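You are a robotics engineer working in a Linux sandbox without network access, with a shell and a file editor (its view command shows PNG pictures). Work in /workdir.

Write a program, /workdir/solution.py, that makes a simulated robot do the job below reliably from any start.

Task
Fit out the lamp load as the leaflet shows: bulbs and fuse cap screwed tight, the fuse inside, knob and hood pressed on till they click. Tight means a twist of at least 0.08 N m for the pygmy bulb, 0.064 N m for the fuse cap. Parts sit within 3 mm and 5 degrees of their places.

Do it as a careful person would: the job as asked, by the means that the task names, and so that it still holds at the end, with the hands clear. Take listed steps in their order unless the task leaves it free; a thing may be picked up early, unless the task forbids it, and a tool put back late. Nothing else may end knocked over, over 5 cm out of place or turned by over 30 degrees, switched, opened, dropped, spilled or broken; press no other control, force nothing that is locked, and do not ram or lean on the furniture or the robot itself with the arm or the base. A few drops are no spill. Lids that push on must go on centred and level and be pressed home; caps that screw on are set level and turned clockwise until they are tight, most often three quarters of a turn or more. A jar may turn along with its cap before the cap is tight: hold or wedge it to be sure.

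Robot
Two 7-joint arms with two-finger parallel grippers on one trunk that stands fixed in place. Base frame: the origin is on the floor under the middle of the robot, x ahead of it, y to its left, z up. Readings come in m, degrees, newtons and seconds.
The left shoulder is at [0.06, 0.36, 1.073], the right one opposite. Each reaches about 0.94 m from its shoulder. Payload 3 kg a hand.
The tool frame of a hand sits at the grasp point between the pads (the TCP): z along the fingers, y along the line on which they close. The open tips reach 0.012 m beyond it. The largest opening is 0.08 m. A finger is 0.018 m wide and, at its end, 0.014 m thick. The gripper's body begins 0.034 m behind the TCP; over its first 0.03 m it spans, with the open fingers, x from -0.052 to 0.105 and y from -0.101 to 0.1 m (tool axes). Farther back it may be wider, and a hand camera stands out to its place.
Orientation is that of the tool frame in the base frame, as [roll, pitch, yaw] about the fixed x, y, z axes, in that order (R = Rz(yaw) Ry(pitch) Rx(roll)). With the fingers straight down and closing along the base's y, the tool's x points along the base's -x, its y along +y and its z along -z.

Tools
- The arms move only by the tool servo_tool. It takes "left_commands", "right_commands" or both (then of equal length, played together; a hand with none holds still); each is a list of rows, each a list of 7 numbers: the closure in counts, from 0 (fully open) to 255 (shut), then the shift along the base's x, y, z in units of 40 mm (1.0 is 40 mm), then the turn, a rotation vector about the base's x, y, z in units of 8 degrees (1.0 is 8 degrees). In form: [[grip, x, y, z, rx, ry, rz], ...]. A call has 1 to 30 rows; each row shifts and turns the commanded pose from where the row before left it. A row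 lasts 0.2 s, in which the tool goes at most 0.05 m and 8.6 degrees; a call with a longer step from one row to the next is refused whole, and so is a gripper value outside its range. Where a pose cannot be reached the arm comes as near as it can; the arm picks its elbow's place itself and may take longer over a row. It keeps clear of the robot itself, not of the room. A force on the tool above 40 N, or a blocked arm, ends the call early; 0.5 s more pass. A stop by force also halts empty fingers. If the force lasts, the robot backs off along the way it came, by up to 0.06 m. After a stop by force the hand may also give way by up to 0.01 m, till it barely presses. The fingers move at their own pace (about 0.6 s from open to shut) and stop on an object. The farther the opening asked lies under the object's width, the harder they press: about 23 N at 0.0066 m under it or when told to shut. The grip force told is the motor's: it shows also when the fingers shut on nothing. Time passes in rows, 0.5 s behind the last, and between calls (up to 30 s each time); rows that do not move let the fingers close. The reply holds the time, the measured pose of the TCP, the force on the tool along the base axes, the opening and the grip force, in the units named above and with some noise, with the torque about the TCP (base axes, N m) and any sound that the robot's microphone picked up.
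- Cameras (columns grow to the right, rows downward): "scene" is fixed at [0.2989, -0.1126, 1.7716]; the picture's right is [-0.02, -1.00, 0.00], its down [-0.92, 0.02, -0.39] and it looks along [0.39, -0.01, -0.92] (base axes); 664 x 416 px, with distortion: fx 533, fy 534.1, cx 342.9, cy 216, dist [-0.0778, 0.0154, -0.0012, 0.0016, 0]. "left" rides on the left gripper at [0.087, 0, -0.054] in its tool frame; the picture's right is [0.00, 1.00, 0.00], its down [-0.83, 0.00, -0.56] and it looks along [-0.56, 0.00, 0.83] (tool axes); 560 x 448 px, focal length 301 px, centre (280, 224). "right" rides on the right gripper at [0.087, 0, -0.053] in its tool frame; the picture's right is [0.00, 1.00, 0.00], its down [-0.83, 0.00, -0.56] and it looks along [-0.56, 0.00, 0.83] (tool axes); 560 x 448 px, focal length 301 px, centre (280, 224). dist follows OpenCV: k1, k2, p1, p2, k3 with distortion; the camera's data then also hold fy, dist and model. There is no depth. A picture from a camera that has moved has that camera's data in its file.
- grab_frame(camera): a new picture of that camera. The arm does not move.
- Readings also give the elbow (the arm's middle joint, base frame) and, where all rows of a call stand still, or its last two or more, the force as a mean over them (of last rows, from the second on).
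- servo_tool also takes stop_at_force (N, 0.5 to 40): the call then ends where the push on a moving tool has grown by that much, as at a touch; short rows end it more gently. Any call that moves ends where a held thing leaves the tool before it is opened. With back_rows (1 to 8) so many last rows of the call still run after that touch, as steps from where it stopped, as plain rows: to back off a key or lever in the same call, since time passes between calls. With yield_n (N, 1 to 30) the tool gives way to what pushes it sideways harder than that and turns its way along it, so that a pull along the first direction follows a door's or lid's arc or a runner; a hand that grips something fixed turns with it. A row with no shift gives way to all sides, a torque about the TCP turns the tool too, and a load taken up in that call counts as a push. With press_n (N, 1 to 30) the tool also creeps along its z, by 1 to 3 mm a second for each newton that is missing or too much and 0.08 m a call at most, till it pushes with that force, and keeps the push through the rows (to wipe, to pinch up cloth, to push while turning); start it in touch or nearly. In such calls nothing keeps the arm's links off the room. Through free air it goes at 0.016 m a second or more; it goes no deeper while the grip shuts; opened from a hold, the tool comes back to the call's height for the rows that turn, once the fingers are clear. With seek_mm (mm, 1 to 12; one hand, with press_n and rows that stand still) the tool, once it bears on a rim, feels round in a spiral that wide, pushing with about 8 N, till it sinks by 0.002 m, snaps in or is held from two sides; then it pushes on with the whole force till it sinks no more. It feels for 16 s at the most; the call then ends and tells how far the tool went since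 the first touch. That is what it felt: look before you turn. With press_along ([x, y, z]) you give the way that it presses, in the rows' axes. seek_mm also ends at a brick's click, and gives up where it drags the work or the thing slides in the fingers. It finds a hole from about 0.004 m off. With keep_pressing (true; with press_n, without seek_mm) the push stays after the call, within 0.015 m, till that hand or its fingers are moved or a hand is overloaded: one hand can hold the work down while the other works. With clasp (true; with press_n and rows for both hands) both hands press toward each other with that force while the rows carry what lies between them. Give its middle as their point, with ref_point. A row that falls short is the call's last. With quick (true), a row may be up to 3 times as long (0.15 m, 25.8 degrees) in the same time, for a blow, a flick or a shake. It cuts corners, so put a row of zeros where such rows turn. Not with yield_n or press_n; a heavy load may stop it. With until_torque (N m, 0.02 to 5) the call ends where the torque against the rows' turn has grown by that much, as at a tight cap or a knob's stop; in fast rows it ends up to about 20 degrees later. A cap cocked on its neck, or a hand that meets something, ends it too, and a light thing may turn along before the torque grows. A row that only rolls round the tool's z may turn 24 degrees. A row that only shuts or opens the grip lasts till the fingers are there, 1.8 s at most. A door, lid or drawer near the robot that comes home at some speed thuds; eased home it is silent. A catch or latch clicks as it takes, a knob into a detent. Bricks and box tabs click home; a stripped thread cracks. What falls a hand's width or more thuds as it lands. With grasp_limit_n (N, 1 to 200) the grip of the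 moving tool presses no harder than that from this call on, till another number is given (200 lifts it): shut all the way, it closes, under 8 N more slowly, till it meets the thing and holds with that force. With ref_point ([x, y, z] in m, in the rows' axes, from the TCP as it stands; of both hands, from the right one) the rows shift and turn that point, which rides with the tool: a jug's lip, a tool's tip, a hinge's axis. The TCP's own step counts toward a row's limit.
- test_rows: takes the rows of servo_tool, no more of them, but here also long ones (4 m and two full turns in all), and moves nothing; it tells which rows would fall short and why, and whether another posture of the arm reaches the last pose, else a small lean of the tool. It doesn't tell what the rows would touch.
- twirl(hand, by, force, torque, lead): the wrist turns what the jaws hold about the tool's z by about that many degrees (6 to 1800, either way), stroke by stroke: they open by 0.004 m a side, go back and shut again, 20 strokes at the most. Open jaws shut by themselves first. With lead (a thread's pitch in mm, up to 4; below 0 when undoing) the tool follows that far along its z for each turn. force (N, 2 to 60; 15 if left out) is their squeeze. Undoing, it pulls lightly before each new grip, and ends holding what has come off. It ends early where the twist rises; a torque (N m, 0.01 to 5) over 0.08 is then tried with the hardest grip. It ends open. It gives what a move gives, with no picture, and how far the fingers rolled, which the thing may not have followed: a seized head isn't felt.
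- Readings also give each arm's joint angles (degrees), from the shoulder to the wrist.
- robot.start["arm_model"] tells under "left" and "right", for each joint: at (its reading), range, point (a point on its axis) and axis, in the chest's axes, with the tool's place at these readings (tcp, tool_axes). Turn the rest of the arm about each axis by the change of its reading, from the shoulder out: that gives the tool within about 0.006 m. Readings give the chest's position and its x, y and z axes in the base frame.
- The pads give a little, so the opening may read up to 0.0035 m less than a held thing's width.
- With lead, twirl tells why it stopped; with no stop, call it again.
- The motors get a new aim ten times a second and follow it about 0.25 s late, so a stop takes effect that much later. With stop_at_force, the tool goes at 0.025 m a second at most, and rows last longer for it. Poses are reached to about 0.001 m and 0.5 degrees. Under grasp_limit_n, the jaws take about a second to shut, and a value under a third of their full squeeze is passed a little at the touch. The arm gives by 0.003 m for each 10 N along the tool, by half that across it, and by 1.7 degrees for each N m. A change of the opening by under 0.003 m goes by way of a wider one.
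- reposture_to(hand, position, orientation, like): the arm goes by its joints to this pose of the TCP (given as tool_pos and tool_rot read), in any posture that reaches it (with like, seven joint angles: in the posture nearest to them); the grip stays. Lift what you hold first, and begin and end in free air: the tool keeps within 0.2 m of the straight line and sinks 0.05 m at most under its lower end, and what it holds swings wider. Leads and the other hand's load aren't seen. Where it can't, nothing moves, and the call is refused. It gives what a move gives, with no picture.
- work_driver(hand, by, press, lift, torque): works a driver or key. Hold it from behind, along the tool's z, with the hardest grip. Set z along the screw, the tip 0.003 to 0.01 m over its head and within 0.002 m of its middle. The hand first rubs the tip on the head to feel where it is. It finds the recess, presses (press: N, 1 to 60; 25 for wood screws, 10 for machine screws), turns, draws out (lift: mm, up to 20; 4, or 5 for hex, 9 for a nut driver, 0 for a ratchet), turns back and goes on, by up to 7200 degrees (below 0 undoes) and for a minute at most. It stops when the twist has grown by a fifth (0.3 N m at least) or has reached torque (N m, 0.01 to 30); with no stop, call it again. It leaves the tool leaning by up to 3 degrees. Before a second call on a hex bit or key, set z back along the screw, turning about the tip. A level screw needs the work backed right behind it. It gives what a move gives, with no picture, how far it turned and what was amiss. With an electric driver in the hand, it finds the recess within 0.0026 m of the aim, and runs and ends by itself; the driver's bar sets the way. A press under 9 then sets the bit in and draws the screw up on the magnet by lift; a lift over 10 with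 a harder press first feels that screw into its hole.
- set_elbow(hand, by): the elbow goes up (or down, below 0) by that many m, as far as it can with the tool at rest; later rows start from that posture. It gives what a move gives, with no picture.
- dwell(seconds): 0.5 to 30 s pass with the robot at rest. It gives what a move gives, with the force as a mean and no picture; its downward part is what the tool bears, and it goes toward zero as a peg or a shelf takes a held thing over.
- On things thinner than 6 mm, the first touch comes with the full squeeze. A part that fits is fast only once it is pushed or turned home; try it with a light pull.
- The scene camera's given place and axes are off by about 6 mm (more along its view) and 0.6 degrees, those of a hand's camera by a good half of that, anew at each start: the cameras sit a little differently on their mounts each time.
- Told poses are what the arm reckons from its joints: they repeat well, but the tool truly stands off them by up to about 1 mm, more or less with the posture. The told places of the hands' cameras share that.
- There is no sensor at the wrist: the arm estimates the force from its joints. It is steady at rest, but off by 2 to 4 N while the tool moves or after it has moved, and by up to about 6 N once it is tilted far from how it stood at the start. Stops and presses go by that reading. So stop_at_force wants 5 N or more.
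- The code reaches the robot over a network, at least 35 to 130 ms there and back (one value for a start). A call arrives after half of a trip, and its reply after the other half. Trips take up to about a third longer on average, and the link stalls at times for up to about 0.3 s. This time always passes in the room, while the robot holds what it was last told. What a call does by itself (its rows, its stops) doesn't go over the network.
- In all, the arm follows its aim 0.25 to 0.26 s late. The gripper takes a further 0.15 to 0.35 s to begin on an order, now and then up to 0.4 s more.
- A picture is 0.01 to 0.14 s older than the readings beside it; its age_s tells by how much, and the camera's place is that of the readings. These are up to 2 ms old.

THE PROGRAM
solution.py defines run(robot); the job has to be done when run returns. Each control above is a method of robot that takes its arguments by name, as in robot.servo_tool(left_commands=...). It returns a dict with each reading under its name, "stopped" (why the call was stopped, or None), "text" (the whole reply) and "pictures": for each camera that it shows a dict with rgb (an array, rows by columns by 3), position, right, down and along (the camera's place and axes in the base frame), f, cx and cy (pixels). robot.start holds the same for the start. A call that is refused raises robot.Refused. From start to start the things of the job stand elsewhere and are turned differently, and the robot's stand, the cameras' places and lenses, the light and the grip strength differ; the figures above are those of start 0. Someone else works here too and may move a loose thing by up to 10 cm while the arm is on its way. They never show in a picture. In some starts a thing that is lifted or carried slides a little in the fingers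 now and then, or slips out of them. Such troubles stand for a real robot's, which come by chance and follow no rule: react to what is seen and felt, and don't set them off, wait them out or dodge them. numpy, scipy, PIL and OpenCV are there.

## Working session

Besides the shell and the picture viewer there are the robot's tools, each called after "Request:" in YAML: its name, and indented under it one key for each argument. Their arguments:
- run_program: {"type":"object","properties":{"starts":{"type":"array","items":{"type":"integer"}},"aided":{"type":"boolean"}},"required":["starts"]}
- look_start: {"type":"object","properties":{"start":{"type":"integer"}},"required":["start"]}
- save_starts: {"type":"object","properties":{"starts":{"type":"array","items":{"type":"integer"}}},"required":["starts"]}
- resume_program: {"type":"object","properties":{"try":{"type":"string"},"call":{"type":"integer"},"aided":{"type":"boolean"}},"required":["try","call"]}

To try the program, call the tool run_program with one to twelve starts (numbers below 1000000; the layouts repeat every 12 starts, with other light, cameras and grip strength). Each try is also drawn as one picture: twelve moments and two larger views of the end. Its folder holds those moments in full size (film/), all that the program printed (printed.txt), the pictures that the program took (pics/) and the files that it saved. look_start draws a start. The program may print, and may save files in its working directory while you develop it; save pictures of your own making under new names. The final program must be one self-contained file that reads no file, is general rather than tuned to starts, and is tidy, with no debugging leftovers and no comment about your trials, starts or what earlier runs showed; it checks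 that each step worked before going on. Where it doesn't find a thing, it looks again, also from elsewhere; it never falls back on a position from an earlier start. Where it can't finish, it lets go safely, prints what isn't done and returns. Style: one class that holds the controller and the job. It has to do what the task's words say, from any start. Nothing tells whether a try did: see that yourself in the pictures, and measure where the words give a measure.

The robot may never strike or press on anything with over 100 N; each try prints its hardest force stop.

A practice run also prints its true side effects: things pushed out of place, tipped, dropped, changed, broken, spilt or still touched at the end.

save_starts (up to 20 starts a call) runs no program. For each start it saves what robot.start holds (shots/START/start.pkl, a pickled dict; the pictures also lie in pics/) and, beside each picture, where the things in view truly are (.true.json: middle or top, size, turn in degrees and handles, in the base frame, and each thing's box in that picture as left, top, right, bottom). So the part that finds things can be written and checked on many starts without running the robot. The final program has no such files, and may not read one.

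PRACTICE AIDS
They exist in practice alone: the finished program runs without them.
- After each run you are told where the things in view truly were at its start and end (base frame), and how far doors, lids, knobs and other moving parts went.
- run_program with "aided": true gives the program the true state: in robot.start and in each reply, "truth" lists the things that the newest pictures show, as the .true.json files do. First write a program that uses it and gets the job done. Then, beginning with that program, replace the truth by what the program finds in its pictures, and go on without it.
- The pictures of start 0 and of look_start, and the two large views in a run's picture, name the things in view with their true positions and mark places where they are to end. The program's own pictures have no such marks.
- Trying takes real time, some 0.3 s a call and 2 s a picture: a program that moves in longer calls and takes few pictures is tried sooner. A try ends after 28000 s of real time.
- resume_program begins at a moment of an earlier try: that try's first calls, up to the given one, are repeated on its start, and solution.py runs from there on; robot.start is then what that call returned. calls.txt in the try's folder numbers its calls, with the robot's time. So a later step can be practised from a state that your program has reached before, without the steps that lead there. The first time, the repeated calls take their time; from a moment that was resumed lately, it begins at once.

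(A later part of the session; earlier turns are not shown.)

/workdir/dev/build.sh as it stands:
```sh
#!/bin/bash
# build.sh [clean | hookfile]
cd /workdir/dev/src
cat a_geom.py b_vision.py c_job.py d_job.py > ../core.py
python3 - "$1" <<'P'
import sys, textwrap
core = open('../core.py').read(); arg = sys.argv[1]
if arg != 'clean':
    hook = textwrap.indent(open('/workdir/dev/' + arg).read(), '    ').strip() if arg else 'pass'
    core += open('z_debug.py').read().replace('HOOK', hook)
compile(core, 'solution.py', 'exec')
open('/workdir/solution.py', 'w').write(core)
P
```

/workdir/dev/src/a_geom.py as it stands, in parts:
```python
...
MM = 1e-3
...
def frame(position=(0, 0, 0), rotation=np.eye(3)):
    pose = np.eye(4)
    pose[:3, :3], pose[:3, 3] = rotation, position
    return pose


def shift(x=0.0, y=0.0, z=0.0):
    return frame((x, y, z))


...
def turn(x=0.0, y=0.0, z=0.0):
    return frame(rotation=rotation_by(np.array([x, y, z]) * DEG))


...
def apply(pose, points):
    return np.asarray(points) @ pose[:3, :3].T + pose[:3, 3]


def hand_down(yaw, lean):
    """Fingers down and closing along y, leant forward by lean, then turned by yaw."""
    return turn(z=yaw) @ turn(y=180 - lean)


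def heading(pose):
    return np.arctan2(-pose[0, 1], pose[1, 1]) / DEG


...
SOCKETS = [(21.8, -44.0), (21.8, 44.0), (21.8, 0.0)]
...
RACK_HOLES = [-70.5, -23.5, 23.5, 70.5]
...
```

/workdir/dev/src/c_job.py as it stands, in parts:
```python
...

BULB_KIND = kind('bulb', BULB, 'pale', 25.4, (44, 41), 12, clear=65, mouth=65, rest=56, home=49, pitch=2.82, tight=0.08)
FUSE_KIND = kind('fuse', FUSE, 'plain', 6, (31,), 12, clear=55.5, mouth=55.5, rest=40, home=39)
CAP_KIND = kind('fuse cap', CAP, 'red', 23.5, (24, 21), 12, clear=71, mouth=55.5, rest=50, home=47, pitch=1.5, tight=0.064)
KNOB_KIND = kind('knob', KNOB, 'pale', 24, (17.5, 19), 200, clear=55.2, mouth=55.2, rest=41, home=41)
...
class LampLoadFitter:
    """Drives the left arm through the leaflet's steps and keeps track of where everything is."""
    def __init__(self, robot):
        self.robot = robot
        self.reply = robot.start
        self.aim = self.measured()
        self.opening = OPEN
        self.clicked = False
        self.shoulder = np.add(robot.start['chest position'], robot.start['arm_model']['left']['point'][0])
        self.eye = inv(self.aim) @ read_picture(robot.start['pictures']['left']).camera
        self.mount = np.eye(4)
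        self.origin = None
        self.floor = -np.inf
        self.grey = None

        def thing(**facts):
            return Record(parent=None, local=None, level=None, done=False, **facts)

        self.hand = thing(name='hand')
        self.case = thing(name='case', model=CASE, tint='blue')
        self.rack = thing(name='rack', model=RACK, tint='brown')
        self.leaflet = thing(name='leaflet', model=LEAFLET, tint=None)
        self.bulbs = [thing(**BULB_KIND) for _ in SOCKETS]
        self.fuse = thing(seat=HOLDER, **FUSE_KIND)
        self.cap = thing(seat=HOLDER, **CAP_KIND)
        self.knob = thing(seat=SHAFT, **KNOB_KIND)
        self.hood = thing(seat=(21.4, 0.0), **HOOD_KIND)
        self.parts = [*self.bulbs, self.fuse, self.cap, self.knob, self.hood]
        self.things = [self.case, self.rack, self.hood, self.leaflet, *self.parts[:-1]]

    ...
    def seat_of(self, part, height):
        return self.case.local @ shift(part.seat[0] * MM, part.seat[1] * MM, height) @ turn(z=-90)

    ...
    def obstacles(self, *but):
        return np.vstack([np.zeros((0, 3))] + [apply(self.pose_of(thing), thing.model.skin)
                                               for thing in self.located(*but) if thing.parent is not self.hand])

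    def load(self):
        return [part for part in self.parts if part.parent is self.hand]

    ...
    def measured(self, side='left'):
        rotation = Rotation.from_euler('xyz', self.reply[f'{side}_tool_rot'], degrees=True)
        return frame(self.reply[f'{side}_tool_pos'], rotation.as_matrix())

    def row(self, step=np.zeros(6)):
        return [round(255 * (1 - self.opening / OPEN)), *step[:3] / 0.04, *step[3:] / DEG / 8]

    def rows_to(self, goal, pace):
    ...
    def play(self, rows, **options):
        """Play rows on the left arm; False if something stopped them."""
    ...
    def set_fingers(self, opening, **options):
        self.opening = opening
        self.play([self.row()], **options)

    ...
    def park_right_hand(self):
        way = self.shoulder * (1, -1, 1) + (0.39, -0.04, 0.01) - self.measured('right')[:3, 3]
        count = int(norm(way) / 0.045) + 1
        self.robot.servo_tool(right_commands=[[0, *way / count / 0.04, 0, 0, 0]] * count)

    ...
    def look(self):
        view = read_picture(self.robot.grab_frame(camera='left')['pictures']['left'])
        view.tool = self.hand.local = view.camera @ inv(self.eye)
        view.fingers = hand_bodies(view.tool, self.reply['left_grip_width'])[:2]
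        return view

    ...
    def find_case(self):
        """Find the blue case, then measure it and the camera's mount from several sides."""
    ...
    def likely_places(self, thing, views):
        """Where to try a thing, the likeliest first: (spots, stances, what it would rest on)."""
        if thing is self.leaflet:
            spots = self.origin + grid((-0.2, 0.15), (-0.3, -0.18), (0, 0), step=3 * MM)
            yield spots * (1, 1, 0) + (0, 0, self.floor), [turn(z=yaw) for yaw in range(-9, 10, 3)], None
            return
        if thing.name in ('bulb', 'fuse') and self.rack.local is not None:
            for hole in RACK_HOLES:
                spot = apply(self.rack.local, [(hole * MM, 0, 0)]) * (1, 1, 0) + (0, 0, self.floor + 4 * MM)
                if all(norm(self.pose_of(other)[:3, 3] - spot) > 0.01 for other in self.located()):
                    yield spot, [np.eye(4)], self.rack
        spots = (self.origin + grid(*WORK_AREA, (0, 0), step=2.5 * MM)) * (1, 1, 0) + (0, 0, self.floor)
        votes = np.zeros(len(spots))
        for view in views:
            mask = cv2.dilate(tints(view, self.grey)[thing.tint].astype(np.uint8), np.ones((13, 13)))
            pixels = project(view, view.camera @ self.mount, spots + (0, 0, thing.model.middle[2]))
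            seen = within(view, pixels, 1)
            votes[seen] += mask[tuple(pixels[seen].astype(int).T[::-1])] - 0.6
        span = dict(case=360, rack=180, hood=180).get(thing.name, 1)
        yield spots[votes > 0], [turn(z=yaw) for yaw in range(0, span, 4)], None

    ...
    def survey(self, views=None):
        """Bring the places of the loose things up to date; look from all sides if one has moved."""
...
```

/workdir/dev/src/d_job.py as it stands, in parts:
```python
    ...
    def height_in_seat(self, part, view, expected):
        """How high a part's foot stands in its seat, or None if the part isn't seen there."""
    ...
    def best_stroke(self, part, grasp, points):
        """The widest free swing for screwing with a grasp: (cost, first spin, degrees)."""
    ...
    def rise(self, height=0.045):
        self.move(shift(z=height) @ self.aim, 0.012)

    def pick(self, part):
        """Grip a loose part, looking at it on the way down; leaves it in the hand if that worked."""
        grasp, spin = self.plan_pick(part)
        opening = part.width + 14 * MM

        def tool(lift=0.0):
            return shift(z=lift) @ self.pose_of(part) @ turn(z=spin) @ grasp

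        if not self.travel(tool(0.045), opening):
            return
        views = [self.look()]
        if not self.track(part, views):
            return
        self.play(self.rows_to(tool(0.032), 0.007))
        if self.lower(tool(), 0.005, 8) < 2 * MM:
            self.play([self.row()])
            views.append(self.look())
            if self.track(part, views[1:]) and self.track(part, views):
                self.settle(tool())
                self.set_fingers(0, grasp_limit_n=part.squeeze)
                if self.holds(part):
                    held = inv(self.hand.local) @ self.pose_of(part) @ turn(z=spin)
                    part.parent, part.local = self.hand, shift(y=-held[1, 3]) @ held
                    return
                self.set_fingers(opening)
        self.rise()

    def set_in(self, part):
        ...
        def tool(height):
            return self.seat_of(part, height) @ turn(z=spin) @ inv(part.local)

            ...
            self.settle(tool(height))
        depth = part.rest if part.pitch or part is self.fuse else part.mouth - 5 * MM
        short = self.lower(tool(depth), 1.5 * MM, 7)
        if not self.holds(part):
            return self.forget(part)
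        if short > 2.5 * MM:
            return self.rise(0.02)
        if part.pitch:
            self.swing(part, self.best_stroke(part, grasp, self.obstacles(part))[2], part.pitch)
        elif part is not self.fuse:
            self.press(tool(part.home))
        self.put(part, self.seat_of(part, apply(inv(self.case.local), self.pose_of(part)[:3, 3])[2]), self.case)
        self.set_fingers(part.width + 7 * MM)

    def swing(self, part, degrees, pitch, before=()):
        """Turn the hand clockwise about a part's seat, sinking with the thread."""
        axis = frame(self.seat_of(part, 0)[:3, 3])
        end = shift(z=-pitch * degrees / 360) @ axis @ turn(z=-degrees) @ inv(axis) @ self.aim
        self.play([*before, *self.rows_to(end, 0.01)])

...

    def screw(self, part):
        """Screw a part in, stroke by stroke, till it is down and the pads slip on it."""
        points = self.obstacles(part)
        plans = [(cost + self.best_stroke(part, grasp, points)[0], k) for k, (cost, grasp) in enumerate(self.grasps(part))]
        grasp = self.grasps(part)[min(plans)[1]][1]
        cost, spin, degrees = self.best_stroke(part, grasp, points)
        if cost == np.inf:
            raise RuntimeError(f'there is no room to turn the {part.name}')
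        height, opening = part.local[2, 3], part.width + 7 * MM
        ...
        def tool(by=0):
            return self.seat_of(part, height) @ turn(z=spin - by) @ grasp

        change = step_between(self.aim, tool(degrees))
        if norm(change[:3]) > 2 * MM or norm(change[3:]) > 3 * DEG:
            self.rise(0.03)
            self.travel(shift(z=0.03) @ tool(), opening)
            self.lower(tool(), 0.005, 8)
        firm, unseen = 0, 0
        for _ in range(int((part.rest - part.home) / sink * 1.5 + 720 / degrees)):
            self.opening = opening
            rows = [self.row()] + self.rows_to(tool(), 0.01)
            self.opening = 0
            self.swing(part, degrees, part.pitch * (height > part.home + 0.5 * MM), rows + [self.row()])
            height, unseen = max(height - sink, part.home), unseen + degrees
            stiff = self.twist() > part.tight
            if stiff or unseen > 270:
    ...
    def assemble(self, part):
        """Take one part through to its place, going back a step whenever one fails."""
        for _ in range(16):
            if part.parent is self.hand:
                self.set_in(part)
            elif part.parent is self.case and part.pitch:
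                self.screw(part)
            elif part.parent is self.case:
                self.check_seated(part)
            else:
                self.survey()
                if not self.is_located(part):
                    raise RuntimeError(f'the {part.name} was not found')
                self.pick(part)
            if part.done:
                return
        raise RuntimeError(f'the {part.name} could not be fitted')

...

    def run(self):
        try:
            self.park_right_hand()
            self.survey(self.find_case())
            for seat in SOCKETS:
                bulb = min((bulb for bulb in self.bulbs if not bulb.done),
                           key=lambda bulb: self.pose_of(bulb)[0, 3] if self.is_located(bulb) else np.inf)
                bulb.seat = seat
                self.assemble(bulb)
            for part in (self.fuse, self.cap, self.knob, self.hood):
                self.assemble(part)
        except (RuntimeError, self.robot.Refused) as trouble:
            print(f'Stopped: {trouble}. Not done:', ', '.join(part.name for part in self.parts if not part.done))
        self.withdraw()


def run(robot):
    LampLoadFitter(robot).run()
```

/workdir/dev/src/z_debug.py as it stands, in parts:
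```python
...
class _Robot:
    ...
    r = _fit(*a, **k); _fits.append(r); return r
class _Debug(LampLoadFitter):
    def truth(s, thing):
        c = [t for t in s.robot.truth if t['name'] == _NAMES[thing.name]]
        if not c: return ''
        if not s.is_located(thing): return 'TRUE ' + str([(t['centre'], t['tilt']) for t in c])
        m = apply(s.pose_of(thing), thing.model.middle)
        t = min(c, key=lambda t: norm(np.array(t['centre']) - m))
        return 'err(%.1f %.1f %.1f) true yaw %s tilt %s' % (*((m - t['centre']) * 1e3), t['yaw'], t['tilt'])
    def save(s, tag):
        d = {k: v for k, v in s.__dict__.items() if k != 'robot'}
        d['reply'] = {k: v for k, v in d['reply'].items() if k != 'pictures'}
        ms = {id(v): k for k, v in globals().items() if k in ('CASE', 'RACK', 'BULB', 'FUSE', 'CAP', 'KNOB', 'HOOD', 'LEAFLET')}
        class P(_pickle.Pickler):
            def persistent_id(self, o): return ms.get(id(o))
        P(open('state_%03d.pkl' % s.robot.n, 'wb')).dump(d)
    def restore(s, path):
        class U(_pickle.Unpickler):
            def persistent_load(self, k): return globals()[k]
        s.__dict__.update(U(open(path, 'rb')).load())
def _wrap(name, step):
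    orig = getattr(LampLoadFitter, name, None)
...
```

```bash
cd /workdir/runs; ls; wc -l 00[5-9]*/printed.txt; cut -c1-200 006_start0/printed.txt | tail -50; echo; cut -c1-200 007_start0/printed.txt | tail -60
```

```text
002_start1
003_start0
004_start0
005_start0
006_start0
007_start0
008_start0
009_start0
010_start0
010_start1
010_start10
010_start11
010_start2
010_start3
010_start4
010_start5
010_start6
010_start7
010_start8
010_start9
011_start0
012_start0
   21 005_start0/printed.txt
   59 006_start0/printed.txt
   42 007_start0/printed.txt
   79 008_start0/printed.txt
   86 009_start0/printed.txt
  287 total
turn     t  71.5 [817.   16.6 839.4] [179.9, 20.2, 117.7] F [0.7, -0.3, -1.3] M [-0.17, -0.04, 0.03] w 0.0255 11.0 j4 57.5 ['stops so far: 2, the hardest at 40 N']
[([0.817, 0.016, 0.822], 131.0, 0, [0.795, 0.849])]
open     t  72.7 [817.1  16.5 840.4] [179.9, 20.1, 117.7] F [1.2, 0.8, -0.4] M [-0.16, 0.09, 0.1] w 0.0326 0.0 j4 57.5 ['stops so far: 2, the hardest at 40 N']
back     t  75.2 [816.8  16.7 840.5] [179.8, 20.1, -162.2] F [1.8, 0.4, -0.2] M [-0.02, 0.04, 0.04] w 0.0326 0.1 j4 55.4 ['stops so far: 2, the hardest at 40 N']
shut     t  77.3 [816.8  16.1 840.9] [179.8, 20.1, -162.3] F [-2.3, 0.3, 1.8] M [-0.04, -0.01, -0.03] w 0.0252 10.8 j4 55.2 ['stops so far: 2, the hardest at 40 N']
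turn     t  79.5 [816.7  16.4 840.6] [179.8, 20.3, 157.6] F [0.1, -1.6, 2.2] M [-0.04, 0.08, -0.05] w 0.0252 11.0 j4 64.9 ['stops so far: 2, the hardest at 40 N']
turn     t  81.6 [817.   16.6 840.3] [179.8, 20.3, 117.6] F [-1.4, -1.3, 2.0] M [-0.06, 0.05, -0.01] w 0.0252 11.1 j4 57.8 ['stops so far: 2, the hardest at 40 N']
[([0.817, 0.016, 0.821], 51.0, 0, [0.794, 0.848])]
open     t  82.8 [817.5  17.3 839.9] [179.9, 20.3, 117.6] F [0.3, -0.9, -0.5] M [0.01, 0.04, 0.02] w 0.0333 0.1 j4 57.6 ['stops so far: 2, the hardest at 40 N']
back     t  85.4 [817.   17.5 840.3] [-179.9, 20.0, -162.1] F [2.1, 0.6, 1.3] M [-0.12, 0.24, 0.08] w 0.0333 0.1 j4 55.5 ['stops so far: 2, the hardest at 40 N']
shut     t  86.7 [817.   16.3 840.1] [-180.0, 20.0, -162.2] F [0.5, 0.0, -0.2] M [-0.08, 0.07, 0.1] w 0.0252 10.4 j4 55.3 ['stops so far: 2, the hardest at 40 N']
turn     t  88.8 [817.   16.3 839.8] [-179.9, 20.1, 157.8] F [1.1, 1.8, 0.9] M [-0.3, 0.14, -0.01] w 0.0252 10.7 j4 64.5 ['stops so far: 2, the hardest at 40 N']
turn     t  91.1 [816.9  16.6 839.3] [180.0, 20.3, 117.7] F [3.6, -2.5, -1.3] M [-0.23, 0.15, -0.1] w 0.0252 10.3 j4 57.6 ['stops so far: 2, the hardest at 40 N']
[([0.817, 0.016, 0.821], -30.0, 0, [0.794, 0.848])]
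open     t  92.3 [817.2  16.9 840.2] [-180.0, 20.2, 117.7] F [2.2, 0.8, 0.8] M [-0.15, 0.08, -0.09] w 0.0333 0.1 j4 57.6 ['stops so far: 2, the hardest at 40 N']
back     t  94.8 [817.5  16.7 840.2] [179.7, 20.2, -162.2] F [2.3, 1.0, -1.0] M [-0.13, 0.15, -0.04] w 0.0333 0.0 j4 54.8 ['stops so far: 2, the hardest at 40 N']
shut     t  96.4 [817.6  16.4 840. ] [179.7, 20.2, -162.2] F [1.3, 1.1, -0.7] M [-0.22, 0.05, -0.03] w 0.0252 11.0 j4 54.8 ['stops so far: 2, the hardest at 40 N']
turn     t  98.5 [817.7  16.2 839.7] [179.9, 20.1, 157.7] F [1.4, -0.9, 0.2] M [-0.07, 0.11, 0.03] w 0.0252 10.9 j4 64.1 ['stops so far: 2, the hardest at 40 N']
turn     t 100.7 [817.4  16.  839.4] [180.0, 20.2, 117.7] F [1.8, -3.9, -0.1] M [-0.05, 0.2, -0.01] w 0.0252 10.6 j4 57.1 ['stops so far: 2, the hardest at 40 N']
[([0.817, 0.016, 0.82], -111.0, 0, [0.793, 0.847])]
open     t 101.9 [817.4  17.  840.5] [180.0, 20.2, 117.7] F [2.8, 0.3, 0.0] M [-0.11, 0.33, -0.05] w 0.033 0.0 j4 57.4 ['stops so far: 2, the hardest at 40 N']
back     t 104.4 [816.8  16.2 839.7] [179.7, 20.1, -162.1] F [0.5, 0.2, -0.7] M [-0.17, -0.1, 0.0] w 0.033 0.0 j4 55.0 ['stops so far: 2, the hardest at 40 N']
shut     t 105.8 [816.8  16.3 839.7] [179.7, 20.1, -162.2] F [0.5, -0.8, -1.7] M [-0.05, -0.13, 0.02] w 0.0248 11.3 j4 55.0 ['stops so far: 2, the hardest at 40 N']
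turn     t 107.9 [816.8  16.5 839.4] [179.8, 20.2, 157.5] F [-0.2, -0.9, -1.3] M [-0.12, 0.05, 0.03] w 0.0248 11.9 j4 64.6 ['stops so far: 2, the hardest at 40 N']
turn     t 110.0 [816.9  16.6 839.2] [179.8, 20.1, 117.8] F [3.3, -0.2, -0.3] M [-0.07, 0.31, -0.03] w 0.0248 11.5 j4 57.7 ['stops so far: 2, the hardest at 40 N']
[([0.817, 0.016, 0.82], 169.0, 0, [0.793, 0.847])]
open     t 111.2 [817.1  16.5 839.6] [179.8, 20.1, 117.8] F [1.8, -1.3, -0.1] M [0.07, 0.12, 0.06] w 0.033 0.1 j4 57.5 ['stops so far: 2, the hardest at 40 N']
back     t 113.8 [817.3  16.3 839.9] [179.7, 20.0, -161.9] F [1.1, 0.5, -0.3] M [-0.03, 0.02, -0.07] w 0.033 0.1 j4 54.5 ['stops so far: 2, the hardest at 40 N']
shut     t 115.1 [817.1  16.4 839.9] [179.7, 20.0, -162.5] F [0.6, 2.3, -0.6] M [-0.22, 0.03, -0.1] w 0.0252 11.2 j4 54.9 ['stops so far: 2, the hardest at 40 N']
turn     t 117.3 [817.1  16.4 839.7] [179.8, 20.2, 157.6] F [1.0, 0.0, -1.1] M [-0.18, 0.04, -0.02] w 0.0252 11.0 j4 64.5 ['stops so far: 2, the hardest at 40 N']
turn     t 119.4 [817.1  16.3 839.4] [-180.0, 20.0, 117.9] F [1.9, 0.2, 1.1] M [-0.19, 0.33, -0.01] w 0.0252 10.5 j4 57.2 ['stops so far: 2, the hardest at 40 N']
[([0.817, 0.016, 0.819], 90.0, 0, [0.792, 0.846])]
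open     t 120.8 [817.2  17.3 840.3] [-180.0, 20.0, 117.9] F [1.9, -0.8, 0.2] M [0.0, 0.27, 0.05] w 0.033 0.1 j4 57.3 ['stops so far: 2, the hardest at 40 N']
back     t 123.4 [817.   17.6 840.5] [179.8, 20.1, -162.1] F [0.0, 0.6, -0.4] M [-0.02, -0.04, 0.08] w 0.033 0.1 j4 55.2 ['stops so far: 2, the hardest at 40 N']
shut     t 124.9 [817.   16.8 840.4] [179.8, 20.1, -162.2] F [0.7, 0.9, -0.7] M [-0.13, 0.03, 0.1] w 0.0252 10.1 j4 55.0 ['stops so far: 2, the hardest at 40 N']
turn     t 127.0 [816.9  16.4 839.7] [179.8, 20.3, 157.7] F [0.6, -0.5, 0.5] M [-0.15, 0.17, 0.01] w 0.0252 10.9 j4 64.6 ['stops so far: 2, the hardest at 40 N']
turn     t 129.2 [816.8  16.3 839.5] [179.9, 20.1, 117.7] F [2.4, -0.8, -1.5] M [-0.32, 0.21, -0.07] w 0.0252 10.4 j4 57.3 ['stops so far: 2, the hardest at 40 N']
[([0.817, 0.016, 0.818], 10.0, 0, [0.791, 0.845])]
open     t 130.7 [817.2  17.3 839.7] [179.9, 20.1, 117.7] F [1.5, 1.3, -1.6] M [-0.23, 0.14, -0.02] w 0.033 0.0 j4 57.5 ['stops so far: 2, the hardest at 40 N']
back     t 133.2 [817.   16.9 839.5] [-179.9, 20.0, -162.0] F [0.8, -1.1, 0.0] M [0.06, 0.06, 0.08] w 0.033 0.1 j4 55.5 ['stops so far: 2, the hardest at 40 N']
shut     t 134.8 [816.9  16.4 839.7] [180.0, 20.0, -162.1] F [-0.6, -1.2, -0.2] M [0.05, -0.1, 0.09] w 0.0252 11.1 j4 55.3 ['stops so far: 2, the hardest at 40 N']
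turn     t 136.9 [816.9  16.4 839.4] [180.0, 20.1, 157.8] F [0.5, 0.4, -0.7] M [-0.21, 0.03, -0.02] w 0.0252 11.2 j4 64.5 ['stops so far: 2, the hardest at 40 N']
turn     t 139.8 [817.   16.4 839.2] [-180.0, 20.0, 117.9] F [1.4, 0.5, 0.0] M [-0.22, 0.24, -0.06] w 0.0252 10.9 j4 57.4 ['stops so far: 2, the hardest at 40 N']
[([0.817, 0.016, 0.818], -69.0, 0, [0.791, 0.845])]
open     t 141.8 [817.   16.4 839.8] [-180.0, 20.0, 117.9] F [0.7, -0.4, 0.8] M [-0.04, 0.21, 0.04] w 0.033 0.0 j4 57.3 ['stops so far: 2, the hardest at 40 N']
back     t 144.3 [816.9  17.  840.2] [179.8, 20.0, -162.2] F [0.1, -0.4, -0.7] M [0.0, 0.03, 0.07] w 0.033 0.1 j4 55.3 ['stops so far: 2, the hardest at 40 N']
shut     t 145.7 [816.6  16.5 840.1] [179.7, 20.0, -162.3] F [-0.5, 0.1, -1.0] M [-0.08, -0.02, 0.03] w 0.0252 10.4 j4 55.1 ['stops so far: 2, the hardest at 40 N']
turn     t 147.8 [816.6  16.6 839.8] [179.8, 20.3, 157.5] F [1.8, 0.6, 1.6] M [-0.12, 0.29, 0.07] w 0.0252 10.7 j4 64.8 ['stops so far: 2, the hardest at 40 N']
turn     t 150.0 [816.8  16.7 839.6] [180.0, 20.0, 117.6] F [-0.1, -0.4, 0.1] M [-0.14, 0.13, -0.07] w 0.0252 10.6 j4 57.2 ['stops so far: 2, the hardest at 40 N']
[([0.817, 0.016, 0.817], -149.0, 0, [0.79, 0.844])]

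back     t 153.7 [817.3  15.9 834.4] [179.7, 20.2, -162.2] F [3.1, 0.3, -2.0] M [0.0, 0.28, 0.02] w 0.0333 0.0 j4 54.5 ['stops so far: 2, the hardest at 40 N']
shut     t 155.0 [817.2  16.4 834.7] [179.6, 20.3, -162.2] F [1.8, 0.2, -0.4] M [0.07, 0.12, 0.05] w 0.0255 11.4 j4 54.7 ['stops so far: 2, the hardest at 40 N']
turn     t 156.3 [817.1  16.3 834.6] [179.9, 20.1, 177.7] F [0.4, 0.6, -1.5] M [-0.09, 0.14, -0.03] w 0.0255 10.6 j4 61.7 ['stops so far: 2, the hardest at 40 N']
turn     t 157.7 [817.1  16.3 834.5] [179.9, 20.1, 157.9] F [1.5, -0.5, 0.6] M [-0.12, 0.21, -0.08] w 0.0255 10.4 j4 64.1 ['stops so far: 2, the hardest at 40 N']
turn     t 159.0 [817.1  16.1 834.4] [179.9, 20.0, 137.8] F [2.3, 0.2, -0.7] M [-0.2, 0.19, -0.03] w 0.0255 10.7 j4 62.6 ['stops so far: 2, the hardest at 40 N']
turn     t 160.5 [817.   16.1 834.3] [179.8, 20.1, 117.5] F [0.9, -0.6, -0.2] M [-0.11, 0.26, 0.18] w 0.0255 10.4 j4 57.2 ['stops so far: 2, the hardest at 40 N']
[([0.817, 0.016, 0.816], 130.0, 0, [0.789, 0.843])]
back     t 164.5 [817.3  16.6 834.4] [179.9, 20.0, -162.0] F [2.4, 0.1, 0.2] M [-0.22, 0.25, -0.03] w 0.0333 0.0 j4 54.8 ['stops so far: 2, the hardest at 40 N']
shut     t 165.9 [816.9  16.6 835. ] [179.9, 20.0, -162.1] F [2.0, -0.3, 0.3] M [-0.09, 0.18, -0.02] w 0.0252 10.6 j4 54.8 ['stops so far: 2, the hardest at 40 N']
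turn     t 167.2 [816.8  16.6 834.9] [-180.0, 20.2, 177.8] F [1.7, -0.6, -0.7] M [0.09, 0.18, 0.0] w 0.0252 10.5 j4 62.1 ['stops so far: 2, the hardest at 40 N']
turn     t 168.6 [816.8  16.6 834.7] [180.0, 20.2, 157.9] F [1.4, -0.3, -0.5] M [-0.18, 0.08, -0.12] w 0.0252 10.6 j4 64.4 ['stops so far: 2, the hardest at 40 N']
turn     t 169.9 [816.9  16.5 834.6] [-179.9, 20.1, 138.2] F [0.4, -0.6, -1.2] M [-0.09, 0.14, 0.09] w 0.0252 10.9 j4 62.8 ['stops so far: 2, the hardest at 40 N']
turn     t 171.2 [816.9  16.3 834.7] [180.0, 20.1, 118.1] F [-0.3, -1.7, 0.1] M [0.0, 0.18, 0.16] w 0.0252 10.4 j4 57.2 ['stops so far: 2, the hardest at 40 N']
[([0.817, 0.016, 0.816], 70.0, 0, [0.789, 0.843])]
back     t 175.0 [817.1  17.1 835. ] [-179.9, 19.9, -162.1] F [1.5, -1.2, -0.3] M [0.08, 0.19, 0.11] w 0.033 0.1 j4 55.1 ['stops so far: 2, the hardest at 40 N']
shut     t 176.3 [816.6  16.5 835.4] [179.8, 20.1, -162.3] F [1.0, 0.2, 2.6] M [-0.09, 0.13, 0.04] w 0.0252 11.0 j4 55.0 ['stops so far: 2, the hardest at 40 N']
turn     t 177.7 [816.5  16.6 834.9] [179.8, 20.1, 177.6] F [3.0, -1.8, -1.0] M [-0.04, 0.14, 0.12] w 0.0252 11.3 j4 62.1 ['stops so far: 2, the hardest at 40 N']
turn     t 179.0 [816.7  16.6 834.8] [179.9, 20.4, 158.2] F [1.7, 0.8, 0.9] M [-0.24, 0.22, 0.1] w 0.0252 11.7 j4 64.7 ['stops so far: 2, the hardest at 40 N']
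turn     t 180.4 [817.2  16.2 834.8] [-180.0, 20.1, 138.1] F [0.1, -1.3, -1.0] M [-0.23, 0.07, 0.17] w 0.0252 11.6 j4 62.5 ['stops so far: 2, the hardest at 40 N']
turn     t 181.7 [817.   16.1 834.8] [180.0, 20.1, 118.1] F [0.3, -2.4, 0.2] M [0.01, 0.14, 0.33] w 0.0252 11.1 j4 57.1 ['stops so far: 2, the hardest at 40 N']
[([0.817, 0.016, 0.816], 70.0, 0, [0.789, 0.843])]
back     t 185.7 [816.4  16.5 834.3] [179.7, 20.3, -162.3] F [0.6, -1.1, -1.4] M [0.12, 0.07, 0.08] w 0.033 0.0 j4 55.4 ['stops so far: 2, the hardest at 40 N']
shut     t 187.2 [816.5  16.3 834.6] [179.7, 20.3, -162.3] F [1.4, -0.8, -2.0] M [0.07, 0.11, 0.07] w 0.0252 10.9 j4 55.3 ['stops so far: 2, the hardest at 40 N']
turn     t 188.6 [817.1  16.5 834.5] [179.9, 20.3, 177.8] F [0.6, 1.0, -1.7] M [-0.21, -0.05, -0.04] w 0.0252 11.7 j4 62.1 ['stops so far: 2, the hardest at 40 N']
turn     t 189.9 [816.9  16.5 834.5] [179.9, 20.2, 158.0] F [1.2, 0.1, 1.4] M [-0.04, 0.13, 0.05] w 0.0252 11.8 j4 64.3 ['stops so far: 2, the hardest at 40 N']
turn     t 191.3 [817.3  16.  834.6] [179.7, 20.4, 138.1] F [4.8, -3.0, -1.6] M [-0.05, 0.21, 0.21] w 0.0252 11.2 j4 63.1 ['stops so far: 2, the hardest at 40 N']
turn     t 192.6 [817.1  16.1 834.7] [-179.9, 20.1, 118.1] F [-0.1, 0.0, 1.0] M [-0.08, 0.3, 0.25] w 0.0252 10.6 j4 56.9 ['stops so far: 2, the hardest at 40 N']
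[([0.817, 0.016, 0.816], 70.0, 0, [0.789, 0.843])]
back     t 196.5 [816.8  16.  834.9] [-179.9, 20.4, -162.0] F [0.8, 0.8, -0.8] M [-0.06, 0.01, -0.02] w 0.033 0.1 j4 55.5 ['stops so far: 2, the hardest at 40 N']
shut     t 197.9 [816.8  16.4 835. ] [-180.0, 20.3, -162.0] F [0.3, 1.1, 0.0] M [-0.07, -0.03, -0.04] w 0.0252 10.6 j4 55.6 ['stops so far: 2, the hardest at 40 N']
turn     t 199.2 [816.9  16.6 834.9] [-179.9, 20.2, 177.8] F [1.8, -2.8, -0.4] M [0.0, 0.14, 0.06] w 0.0252 11.3 j4 62.2 ['stops so far: 2, the hardest at 40 N']
turn     t 200.6 [817.3  16.3 834.9] [-180.0, 20.1, 158.0] F [0.5, -0.1, 0.5] M [-0.23, 0.1, 0.15] w 0.0252 11.8 j4 64.1 ['stops so far: 2, the hardest at 40 N']
turn     t 201.9 [817.1  16.2 834.9] [179.8, 20.2, 138.0] F [1.0, -0.1, 0.3] M [-0.17, 0.24, 0.11] w 0.0252 11.8 j4 62.9 ['stops so far: 2, the hardest at 40 N']
turn     t 203.2 [817.1  16.1 834.9] [179.9, 20.2, 118.1] F [1.5, -0.1, 1.6] M [-0.18, 0.34, 0.22] w 0.0252 11.1 j4 57.4 ['stops so far: 2, the hardest at 40 N']
[([0.817, 0.016, 0.816], 70.0, 0, [0.789, 0.843])]
back     t 207.2 [817.2  16.  834.4] [179.7, 20.1, -162.1] F [2.5, 1.3, 0.7] M [-0.19, 0.33, -0.04] w 0.033 0.0 j4 54.3 ['stops so far: 2, the hardest at 40 N']
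shut     t 208.5 [816.8  16.4 834.6] [179.7, 20.2, -162.2] F [1.1, 0.9, 0.9] M [-0.12, 0.2, -0.04] w 0.0252 11.3 j4 54.9 ['stops so far: 2, the hardest at 40 N']
turn     t 209.9 [817.1  16.5 834.6] [179.8, 20.2, 177.8] F [-0.8, 0.2, 1.0] M [-0.1, 0.1, 0.03] w 0.0252 11.9 j4 61.9 ['stops so far: 2, the hardest at 40 N']
turn     t 211.2 [817.3  16.3 834.5] [179.9, 20.0, 157.7] F [0.8, -1.8, -1.0] M [-0.02, 0.02, 0.16] w 0.0252 12.0 j4 63.9 ['stops so far: 2, the hardest at 40 N']
turn     t 212.6 [817.2  16.  834.6] [179.8, 20.2, 137.8] F [0.8, -1.3, -0.3] M [-0.17, 0.06, 0.13] w 0.0252 12.0 j4 62.8 ['stops so far: 2, the hardest at 40 N']
turn     t 214.1 [817.   16.  834.6] [179.8, 20.3, 117.9] F [3.2, -1.1, 0.1] M [-0.3, 0.39, 0.02] w 0.0252 11.1 j4 57.5 ['stops so far: 2, the hardest at 40 N']
[([0.817, 0.016, 0.816], 70.0, 0, [0.789, 0.843])]
```

```bash
cd /workdir/runs; grep -v "^\[" 007_start0/printed.txt | head -0; grep -n "" 009_start0/printed.txt | sed "s/\['stops so.*//" | grep -v "open\|back\|shut" | cut -c1-150 | sed -n 1,45p; tail -3 007_start0/calls.txt; grep -n "limit" 00[5-9]_start0/calls.txt | cut -c1-200 | tail -8
```

```text
1:stroke   t 398.6 [766.6 117.7 813.2] [180.0, 15.5, 125.3] F [0.9, -4.4, 1.0] M [0.14, 0.12, 0.2] w 0.0231 11.2 j4 87.4 [] None
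2:4.386816024780273
3:[([0.766, 0.119, 0.801], -90.0, 0, [0.787, 0.814])]
4:stroke   t 404.1 [766.7 117.6 813.5] [179.9, 15.3, 125.2] F [2.2, -3.4, 2.2] M [-0.09, 0.39, 0.08] w 0.0235 10.7 j4 87.2 [] None
5:5.095606803894043
6:[([0.766, 0.119, 0.801], -90.0, 0, [0.787, 0.814])]
7:stroke   t 409.6 [766.4 117.8 813.3] [179.9, 15.4, 124.9] F [1.6, -1.5, -0.6] M [-0.08, 0.18, 0.05] w 0.0235 10.3 j4 87.4 [] None
8:4.73646879196167
9:[([0.765, 0.119, 0.801], -90.0, 0, [0.787, 0.814])]
10:stroke   t 414.9 [766.8 117.4 813.2] [179.9, 15.2, 125.3] F [0.1, -2.1, 0.2] M [-0.08, 0.15, 0.15] w 0.0235 10.6 j4 87.2 [] None
11:4.23635458946228
12:[([0.765, 0.119, 0.801], -91.0, 0, [0.787, 0.814])]
13:stroke   t 420.8 [766.5 117.9 813.2] [180.0, 15.1, 125.2] F [2.4, 0.3, -0.1] M [-0.29, 0.36, -0.01] w 0.0235 9.8 j4 87.2 [] None
14:4.387009859085083
15:[([0.765, 0.12, 0.801], -91.0, 0, [0.787, 0.814])]
16:stroke   t 426.5 [766.6 117.5 812.9] [180.0, 15.2, 124.9] F [1.0, -1.9, -1.1] M [-0.11, 0.21, 0.06] w 0.0231 10.0 j4 87.2 [] None
17:4.4982850551605225
18:[([0.765, 0.12, 0.801], -91.0, 0, [0.787, 0.814])]
19:above    t 432.1 [686.9 -15.3 807. ] [179.7, 15.0, 120.3] F [1.6, -0.6, -0.5] M [-0.02, 0.24, 0.05] w 0.0401 0.1 j4 92.8 [] None
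20:at       t 436.0 [687.1 -15.4 757.2] [179.7, 15.0, 120.3] F [1.7, 1.0, 0.5] M [-0.09, 0.27, 0.08] w 0.0401 0.0 j4 90.0 [] None
22:lift     t 439.8 [686.7 -15.4 858.4] [179.7, 15.0, 120.3] F [0.3, -0.4, -0.9] M [-0.12, 0.08, 0.0] w 0.0241 22.8 j4 94.3 [] None
23:over     t 443.8 [766.    2.4 819.7] [179.7, 12.1, 170.1] F [0.9, 0.2, 1.2] M [-0.09, 0.13, 0.07] w 0.0241 23.0 j4 70.7 [] None
24:down     t 444.8 [765.9   2.3 815.6] [179.7, 12.1, 170.0] F [0.7, -0.1, 0.4] M [-0.05, 0.13, 0.08] w 0.0241 23.4 j4 70.5 [] None
25:down     t 445.7 [765.8   2.3 811.6] [179.7, 12.1, 170.1] F [0.5, -0.7, 1.4] M [0.02, 0.12, 0.11] w 0.0241 22.4 j4 70.4 [] None
26:down     t 446.7 [765.8   2.6 810.6] [179.6, 12.1, 170.1] F [-1.2, -0.1, 6.3] M [0.17, 0.23, 0.14] w 0.0241 23.4 j4 70.3 [] None
27:down     t 447.7 [765.9   3.1 809.5] [179.6, 12.1, 170.0] F [-3.7, 0.6, 7.5] M [0.1, 0.13, 0.12] w 0.0241 23.1 j4 70.2 [] None
28:down     t 448.7 [765.2   3.3 804.2] [179.6, 12.0, 170.1] F [-1.9, 1.6, 2.7] M [0.12, 0.18, 0.09] w 0.0241 23.2 j4 70.1 [] None
29:down     t 449.6 [765.4   3.3 803.5] [179.6, 12.0, 170.1] F [-2.7, 2.5, 4.2] M [0.04, 0.22, 0.09] w 0.0241 23.0 j4 70.0 [] None
30:down     t 450.6 [765.3   3.3 802.1] [179.6, 12.0, 170.0] F [-3.8, 2.7, 4.0] M [0.02, 0.16, 0.09] w 0.0241 22.7 j4 70.0 [] None
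31:down     t 451.5 [765.2   3.3 800.8] [179.6, 12.0, 170.1] F [-4.1, 3.1, 3.9] M [0.02, 0.16, 0.09] w 0.0241 23.0 j4 70.0 [] None
32:down     t 452.4 [765.3   3.3 800. ] [179.6, 12.1, 170.1] F [-5.0, 4.5, 5.4] M [-0.08, 0.15, 0.04] w 0.0241 23.0 j4 70.0 [] None
33:down     t 453.4 [765.    3.4 799.1] [179.6, 12.1, 170.1] F [-4.9, 4.7, 7.0] M [-0.07, 0.22, 0.03] w 0.0241 23.1 j4 70.0 [] None
34:down     t 454.3 [765.    3.4 798.5] [179.6, 12.1, 170.1] F [-5.8, 4.9, 7.5] M [-0.03, 0.17, 0.01] w 0.0241 22.8 j4 70.1 [] None
35:down     t 455.3 [764.9   3.4 798. ] [179.6, 12.3, 170.1] F [-7.8, 5.4, 10.6] M [-0.02, 0.1, 0.05] w 0.0241 23.3 j4 70.2 [] None
36:down     t 456.2 [764.9   3.4 798. ] [179.6, 12.3, 170.1] F [-8.5, 6.2, 12.6] M [-0.04, 0.13, 0.04] w 0.0241 22.7 j4 70.2 [] None
37:down     t 457.2 [765.    3.4 797.8] [179.7, 12.3, 170.1] F [-10.2, 7.1, 14.9] M [-0.04, 0.11, 0.03] w 0.0241 22.8 j4 70.2 [] None
38:t: 457.2
39:left_tool_pos: [0.765, 0.0034, 0.7978]
40:left_tool_rot: [179.7, 12.3, 170.1]
41:left_contact_force: [-10.2, 7.1, 14.9]
42:left_moment: [-0.04, 0.11, 0.03]
43:left_grip_width: 0.0241
44:left_grasp_force: 22.8
45:left_joint angles: [29.6, 59.4, -3.2, 70.2, -2.3, 38.9, 20.0]
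46:left_elbow: [0.3348, 0.2089, 1.1631]
160 214.1 s servo_tool
161 214.2 s grab_frame
162 214.2 s grab_frame
```

```bash
cd /workdir/dev; ls ../runs/012_start0 | head -30; cat > h1.py <<'P'
job.restore('/workdir/runs/012_start0/state_030.pkl'); job.reply = robot.start
part = [b for b in job.bulbs if b.parent is job.case][0]
grasp = shift(z=0.044) @ hand_down(0, 20)
cost, spin, degrees = job.best_stroke(part, grasp, job.obstacles(part))
height = part.local[2, 3]
for k, th in enumerate([.06, .08, .1, .1, .12, .12, .15, .15, .15, .15, .15, .15, .2, .2, .25, .25, .3, .12, .15, .2]):
    job.opening = part.width + 7 * MM
    rows = [job.row()] + job.rows_to(job.seat_of(part, height) @ turn(z=spin) @ grasp, 0.01)
    job.opening = 0
    job.play(rows + [job.row()])
    start = job.aim
    axis = frame(job.seat_of(part, 0)[:3, 3])
    end = shift(z=-0.75 * MM * (height > part.home)) @ axis @ turn(z=-degrees) @ inv(axis) @ job.aim
    height = max(part.home, height - 0.75 * MM)
    ok = job.play(job.rows_to(end, 0.01), until_torque=th)
    print(k, th, ok, round(heading(start) - heading(job.measured())), job.reply['left_moment'][2], (job.reply['stopped'] or '')[:200])
    if not ok and k < 8: job.play(job.rows_to(end, 0.01))
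return
P
./build.sh h1.py
```

```text
calls.txt
film
film.png
log.txt
pics
printed.txt
solution.py
state_001.pkl
state_011.pkl
state_013.pkl
state_022.pkl
state_030.pkl
state_102.pkl
```

Request:
resume_program:
  try: "012_start0"
  call: 30
  aided: true

```text
start 0: the program crashed; ended at 61 s after 0 calls; force stops 0; side effects: none; picture: runs/013_start0/film.png
truly, at the start (base frame, m): slim fuse middle [0.837, 0.224, 0.76], turned -88.0 degrees; pygmy bulb middle [0.696, 0.217, 0.771], turned -88.0 degrees; pygmy bulb middle [0.743, 0.219, 0.771], turned -88.0 degrees; pygmy bulb middle [0.79, 0.221, 0.771], turned -88.0 degrees; fuse cap middle [0.681, 0.076, 0.753], turned -95.0 degrees; cream knob middle [0.687, -0.016, 0.749], turned -91.0 degrees; amber hood middle [0.751, -0.106, 0.78], turned 11.0 degrees; soldering iron middle [0.66, 0.5, 0.802], turned 0.0 degrees; iron cord middle [0.658, 0.429, 0.767]; iron rest middle [0.671, 0.5, 0.789], turned -90.0 degrees; bulb rack middle [0.766, 0.22, 0.748], turned -88.0 degrees
truly, at the end (base frame, m): slim fuse middle [0.837, 0.224, 0.76], turned -88.0 degrees; pygmy bulb middle [0.817, 0.016, 0.822], turned -152.0 degrees; pygmy bulb middle [0.743, 0.219, 0.771], turned -88.0 degrees; pygmy bulb middle [0.79, 0.221, 0.771], turned -88.0 degrees; fuse cap middle [0.681, 0.076, 0.753], turned -95.0 degrees; cream knob middle [0.687, -0.016, 0.749], turned -91.0 degrees; amber hood middle [0.751, -0.106, 0.78], turned 11.0 degrees; lamp load case middle [0.795, 0.06, 0.772], turned -90.0 degrees; top drawer unit drawer middle [0.833, 0.06, 0.623], slid to 0.0 (shut 0.0, open 0.485); bulb rack middle [0.766, 0.22, 0.748], turned -88.0 degrees; film capacitor middle [1.083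, 0.028, 0.839], turned -71.0 degrees; film capacitor middle [1.083, -0.038, 0.839], turned -108.0 degrees; film capacitor middle [1.083, 0.09, 0.839], turned -99.0 degrees; film capacitor middle [1.083, 0.03, 0.923], turned -98.0 degrees; film capacitor middle [1.095, 0.059, 0.839], turned -85.0 degrees; heat sink middle [1.092, 0.04, 0.759], turned -85.0 degrees
truly, parts that move: top drawer unit drawer slides from 0 (shut) to 485 (open) mm: 0 at the start, 0 to 0 on the way, 0 at the end; temperature dial turns from 0 (shut) to 240 (open) degrees: 0 at the start, 0 to 0 on the way, 0 at the end; soldering station switch slides from 0 (shut) to 10 (open) mm: 0 at the start, 0 to 0 on the way, 0 at the end
Traceback (most recent call last):
  File "solution.py", line 1029, in run
    job = _Debug(_Robot(robot)); job.robot.job = job
  File "solution.py", line 420, in __init__
    self.eye = inv(self.aim) @ read_picture(robot.start['pictures']['left']).camera
                                            ~~~~~~~~~~~~~~~~~~~~~~~^^^^^^^^
KeyError: 'left'
```

```bash
cd /workdir/dev; python3 - <<'P'
p='src/z_debug.py'; s=open(p).read()
s=s.replace("    job = _Debug(_Robot(robot)); job.robot.job = job\n","""    job = _Debug.__new__(_Debug); job.robot = _Robot(robot); job.robot.job = job
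    if robot.start['t'] == 0: job.__init__(job.robot)
""")
s=s.replace("        s.__dict__.update(U(open(path, 'rb')).load())\n","        s.__dict__.update(U(open('/workdir/runs/' + path, 'rb')).load()); s.robot.n = int(path[-7:-4])\n        s.park_right_hand = s.find_case = lambda: None; s.resumed = True\n")
s=s.replace("class _Debug(LampLoadFitter):\n","class _Debug(LampLoadFitter):\n    resumed = False\n    def begin(s):\n        if not s.resumed: LampLoadFitter.begin(s)\n")
s=s.replace("s.park_right_hand = s.find_case = lambda: None; s.resumed = True","s.resumed = True")
open(p,'w').write(s)
p='src/d_job.py'; s=open(p).read()
a=s.index("            self.park_right_hand()"); b=s.index("        except (RuntimeError")
s=s[:a]+"""            self.begin()
            for part in self.parts:
                self.assemble(part)
"""+s[b:]
s=s.replace("    def run(self):\n","    def begin(self):\n        self.park_right_hand()\n        self.survey(self.find_case())\n\n    def run(self):\n")
s=s.replace("""        for _ in range(16):
            if part.parent is self.hand:""","""        for _ in range(16):
            if part.done:
                return
            if part.parent is self.hand:""").replace("""                self.pick(part)
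            if part.done:
                return
""","""                self.pick(part)
""")
open(p,'w').write(s)
p='src/c_job.py'; s=open(p).read()
s=s.replace("[thing(**BULB_KIND) for _ in SOCKETS]","[thing(seat=socket, **BULB_KIND) for socket in SOCKETS]")
s=s.replace("""            for hole in RACK_HOLES:
                spot = apply(self.rack.local, [(hole * MM, 0, 0)]) * (1, 1, 0) + (0, 0, self.floor + 4 * MM)
""","""            for hole in sorted(apply(self.rack.local, [(hole * MM, 0, 0) for hole in RACK_HOLES]), key=norm):
                spot = np.array([(*hole[:2], self.floor + 4 * MM)])
""")
open(p,'w').write(s)
P
sed -i "s#/workdir/runs/012_start0/state_030.pkl'); job.reply = robot.start#012_start0/state_030.pkl')#" h1.py; ./build.sh h1.py
```

```text
(no output)
```

Request:
resume_program:
  try: "012_start0"
  call: 30
  aided: true

```text
start 0: the program ran to its end; ended at 208 s after 40 calls; force stops 0; side effects: load bulb0 is still touched; picture: runs/014_start0/film.png
truly, at the start (base frame, m): slim fuse middle [0.837, 0.224, 0.76], turned -88.0 degrees; pygmy bulb middle [0.696, 0.217, 0.771], turned -88.0 degrees; pygmy bulb middle [0.743, 0.219, 0.771], turned -88.0 degrees; pygmy bulb middle [0.79, 0.221, 0.771], turned -88.0 degrees; fuse cap middle [0.681, 0.076, 0.753], turned -95.0 degrees; cream knob middle [0.687, -0.016, 0.749], turned -91.0 degrees; amber hood middle [0.751, -0.106, 0.78], turned 11.0 degrees; soldering iron middle [0.66, 0.5, 0.802], turned 0.0 degrees; iron cord middle [0.658, 0.429, 0.767]; iron rest middle [0.671, 0.5, 0.789], turned -90.0 degrees; bulb rack middle [0.766, 0.22, 0.748], turned -88.0 degrees
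truly, at the end (base frame, m): pygmy bulb middle [0.817, 0.015, 0.816], turned 123.0 degrees; pygmy bulb middle [0.743, 0.219, 0.771], turned -88.0 degrees; pygmy bulb middle [0.79, 0.221, 0.771], turned -88.0 degrees; fuse cap middle [0.681, 0.076, 0.753], turned -95.0 degrees; cream knob middle [0.687, -0.016, 0.749], turned -91.0 degrees; amber hood middle [0.751, -0.106, 0.78], turned 11.0 degrees; lamp load case middle [0.795, 0.06, 0.772], turned -91.0 degrees; top drawer unit drawer middle [0.833, 0.06, 0.623], slid to 0.0 (shut 0.0, open 0.485); bulb rack middle [0.766, 0.22, 0.748], turned -88.0 degrees; film capacitor middle [1.083, 0.028, 0.839], turned -71.0 degrees; film capacitor middle [1.083, -0.038, 0.839], turned -108.0 degrees; film capacitor middle [1.083, 0.09, 0.839], turned -99.0 degrees; film capacitor middle [1.083, 0.03, 0.923], turned -98.0 degrees; film capacitor middle [1.095, 0.059, 0.839], turned -85.0 degrees; heat sink middle [1.092, 0.04, 0.759], turned -85.0 degrees; film capacitor middle [1.084, -0.037, 0.923], turned -135.0 degrees
truly, parts that move: top drawer unit drawer slides from 0 (shut) to 485 (open) mm: 0 at the start, 0 to 0 on the way, 0 at the end
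0 0.06 True 96 0.04 
1 0.08 True 96 0.04 
2 0.1 True 96 -0.02 
3 0.1 True 96 -0.05 
4 0.12 True 96 0.03 
5 0.12 True 96 0.03 
6 0.15 True 96 -0.04 
7 0.15 True 96 0.07 
8 0.15 True 96 0.13 
9 0.15 True 96 0.05 
10 0.15 False 6 0.01 stopped in row 3 (left hand): the torque grew by the amount asked; the commanded pose is now the measured one
11 0.15 True 96 0.12 
12 0.2 True 96 0.05 
13 0.2 True 96 -0.01 
14 0.25 True 96 0.14 
15 0.25 True 96 0.1 
16 0.3 True 96 0.06 
17 0.12 False 7 0.01 stopped in row 2 (left hand): the torque grew by the amount asked; the commanded pose is now the measured one
18 0.15 True 96 0.01 
19 0.2 True 96 0.09
```

```bash
cd /workdir/dev; python3 - <<'P'
p='src/d_job.py'; s=open(p).read()
a=s.index("    def swing("); b=s.index("    def screw(")
s=s[:a]+'''    def swing(self, part, degrees, sink):
        """Turn the hand clockwise about a part's seat while it sinks; False if the twist got tight."""
        axis = frame(self.seat_of(part, 0)[:3, 3])
        end = shift(z=-sink) @ axis @ turn(z=-degrees) @ inv(axis) @ self.aim
        return self.play(self.rows_to(end, 0.01), until_torque=1.35 * part.tight)

'''+s[b:]
a=s.index("        firm, unseen = 0, 0"); b=s.index("        self.set_fingers(opening)\n        self.rise()\n        if not part.done")
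s=s[:a]+"""        firm, unseen, squeeze = 0, 0, part.squeeze
        for _ in range(int((part.rest - part.home) / sink * 1.5 + 720 / degrees)):
            self.opening = opening
            rows = [self.row()] + self.rows_to(tool(), 0.01)
            self.opening = 0
            self.play(rows + [self.row()], grasp_limit_n=squeeze)
            was_down = height < part.home + 0.6 * MM
            stiff = not self.swing(part, degrees, sink * (not was_down))
            height, unseen = max(height - sink, part.home), unseen + degrees
            if stiff or was_down or unseen > 270:
                height, unseen = self.height_in_seat(part, self.look(), height), 0
                if height is None:
                    break
                squeeze += 2 * (was_down and not stiff)
            firm += stiff
            if firm >= 2:
                part.done = height < part.home + 1.2 * MM
                break
"""+s[b:]
s=s.replace("""            self.swing(part, self.best_stroke(part, grasp, self.obstacles(part))[2], part.pitch)
""","""            degrees = self.best_stroke(part, grasp, self.obstacles(part))[2]
            self.swing(part, degrees, part.pitch * degrees / 360)
""")
open(p,'w').write(s)
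p='src/c_job.py'; s=open(p).read()
s=s.replace("(44, 41), 12,","(44, 41), 15,").replace("(24, 21), 12,","(24, 21), 15,")
open(p,'w').write(s)
P
echo "job.restore('012_start0/state_030.pkl')
for b, seat in zip(sorted(job.bulbs, key=lambda b: b.parent is not job.case), SOCKETS): b.seat = seat
for p in job.parts: p.tight = {'bulb': 0.08, 'fuse cap': 0.064}.get(p.name); p.squeeze = 15 if p.pitch else p.squeeze" > h1.py; ./build.sh h1.py
```

```text
(no output)
```

Request:
resume_program:
  try: "012_start0"
  call: 30
  aided: true

```text
start 0: the program ran to its end; ended at 614 s after 292 calls; force stops 0; side effects: none; picture: runs/015_start0/film.png
truly, at the start (base frame, m): slim fuse middle [0.837, 0.224, 0.76], turned -88.0 degrees; pygmy bulb middle [0.696, 0.217, 0.771], turned -88.0 degrees; pygmy bulb middle [0.743, 0.219, 0.771], turned -88.0 degrees; pygmy bulb middle [0.79, 0.221, 0.771], turned -88.0 degrees; fuse cap middle [0.681, 0.076, 0.753], turned -95.0 degrees; cream knob middle [0.687, -0.016, 0.749], turned -91.0 degrees; amber hood middle [0.751, -0.106, 0.78], turned 11.0 degrees; soldering iron middle [0.66, 0.5, 0.802], turned 0.0 degrees; iron cord middle [0.658, 0.429, 0.767]; iron rest middle [0.671, 0.5, 0.789], turned -90.0 degrees; bulb rack middle [0.766, 0.22, 0.748], turned -88.0 degrees
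truly, at the end (base frame, m): pygmy bulb middle [0.817, 0.015, 0.816], turned 125.0 degrees; pygmy bulb middle [0.818, 0.103, 0.816], turned 132.0 degrees; pygmy bulb middle [0.817, 0.059, 0.816], turned 64.0 degrees; fuse cap middle [0.767, 0.118, 0.801], turned -49.0 degrees; cream knob middle [0.765, 0.002, 0.79], turned -71.0 degrees; amber hood middle [0.817, 0.059, 0.817], turned -91.0 degrees; bulb rack middle [0.766, 0.22, 0.748], turned -88.0 degrees; lamp load case middle [0.795, 0.059, 0.772], turned -91.0 degrees
truly, parts that move: top drawer unit drawer slides from 0 (shut) to 485 (open) mm: 0 at the start, 0 to 0 on the way, 0 at the end; temperature dial turns from 0 (shut) to 240 (open) degrees: 0 at the start, 0 to 0 on the way, 0 at the end; soldering station switch slides from 0 (shut) to 10 (open) mm: 0 at the start, 0 to 0 on the way, 0 at the end; middle drawer unit drawer slides from 0 (shut) to 485 (open) mm: 0 at the start, 0 to 0 on the way, 0 at the end
t 614 wall 741 calls 322
```

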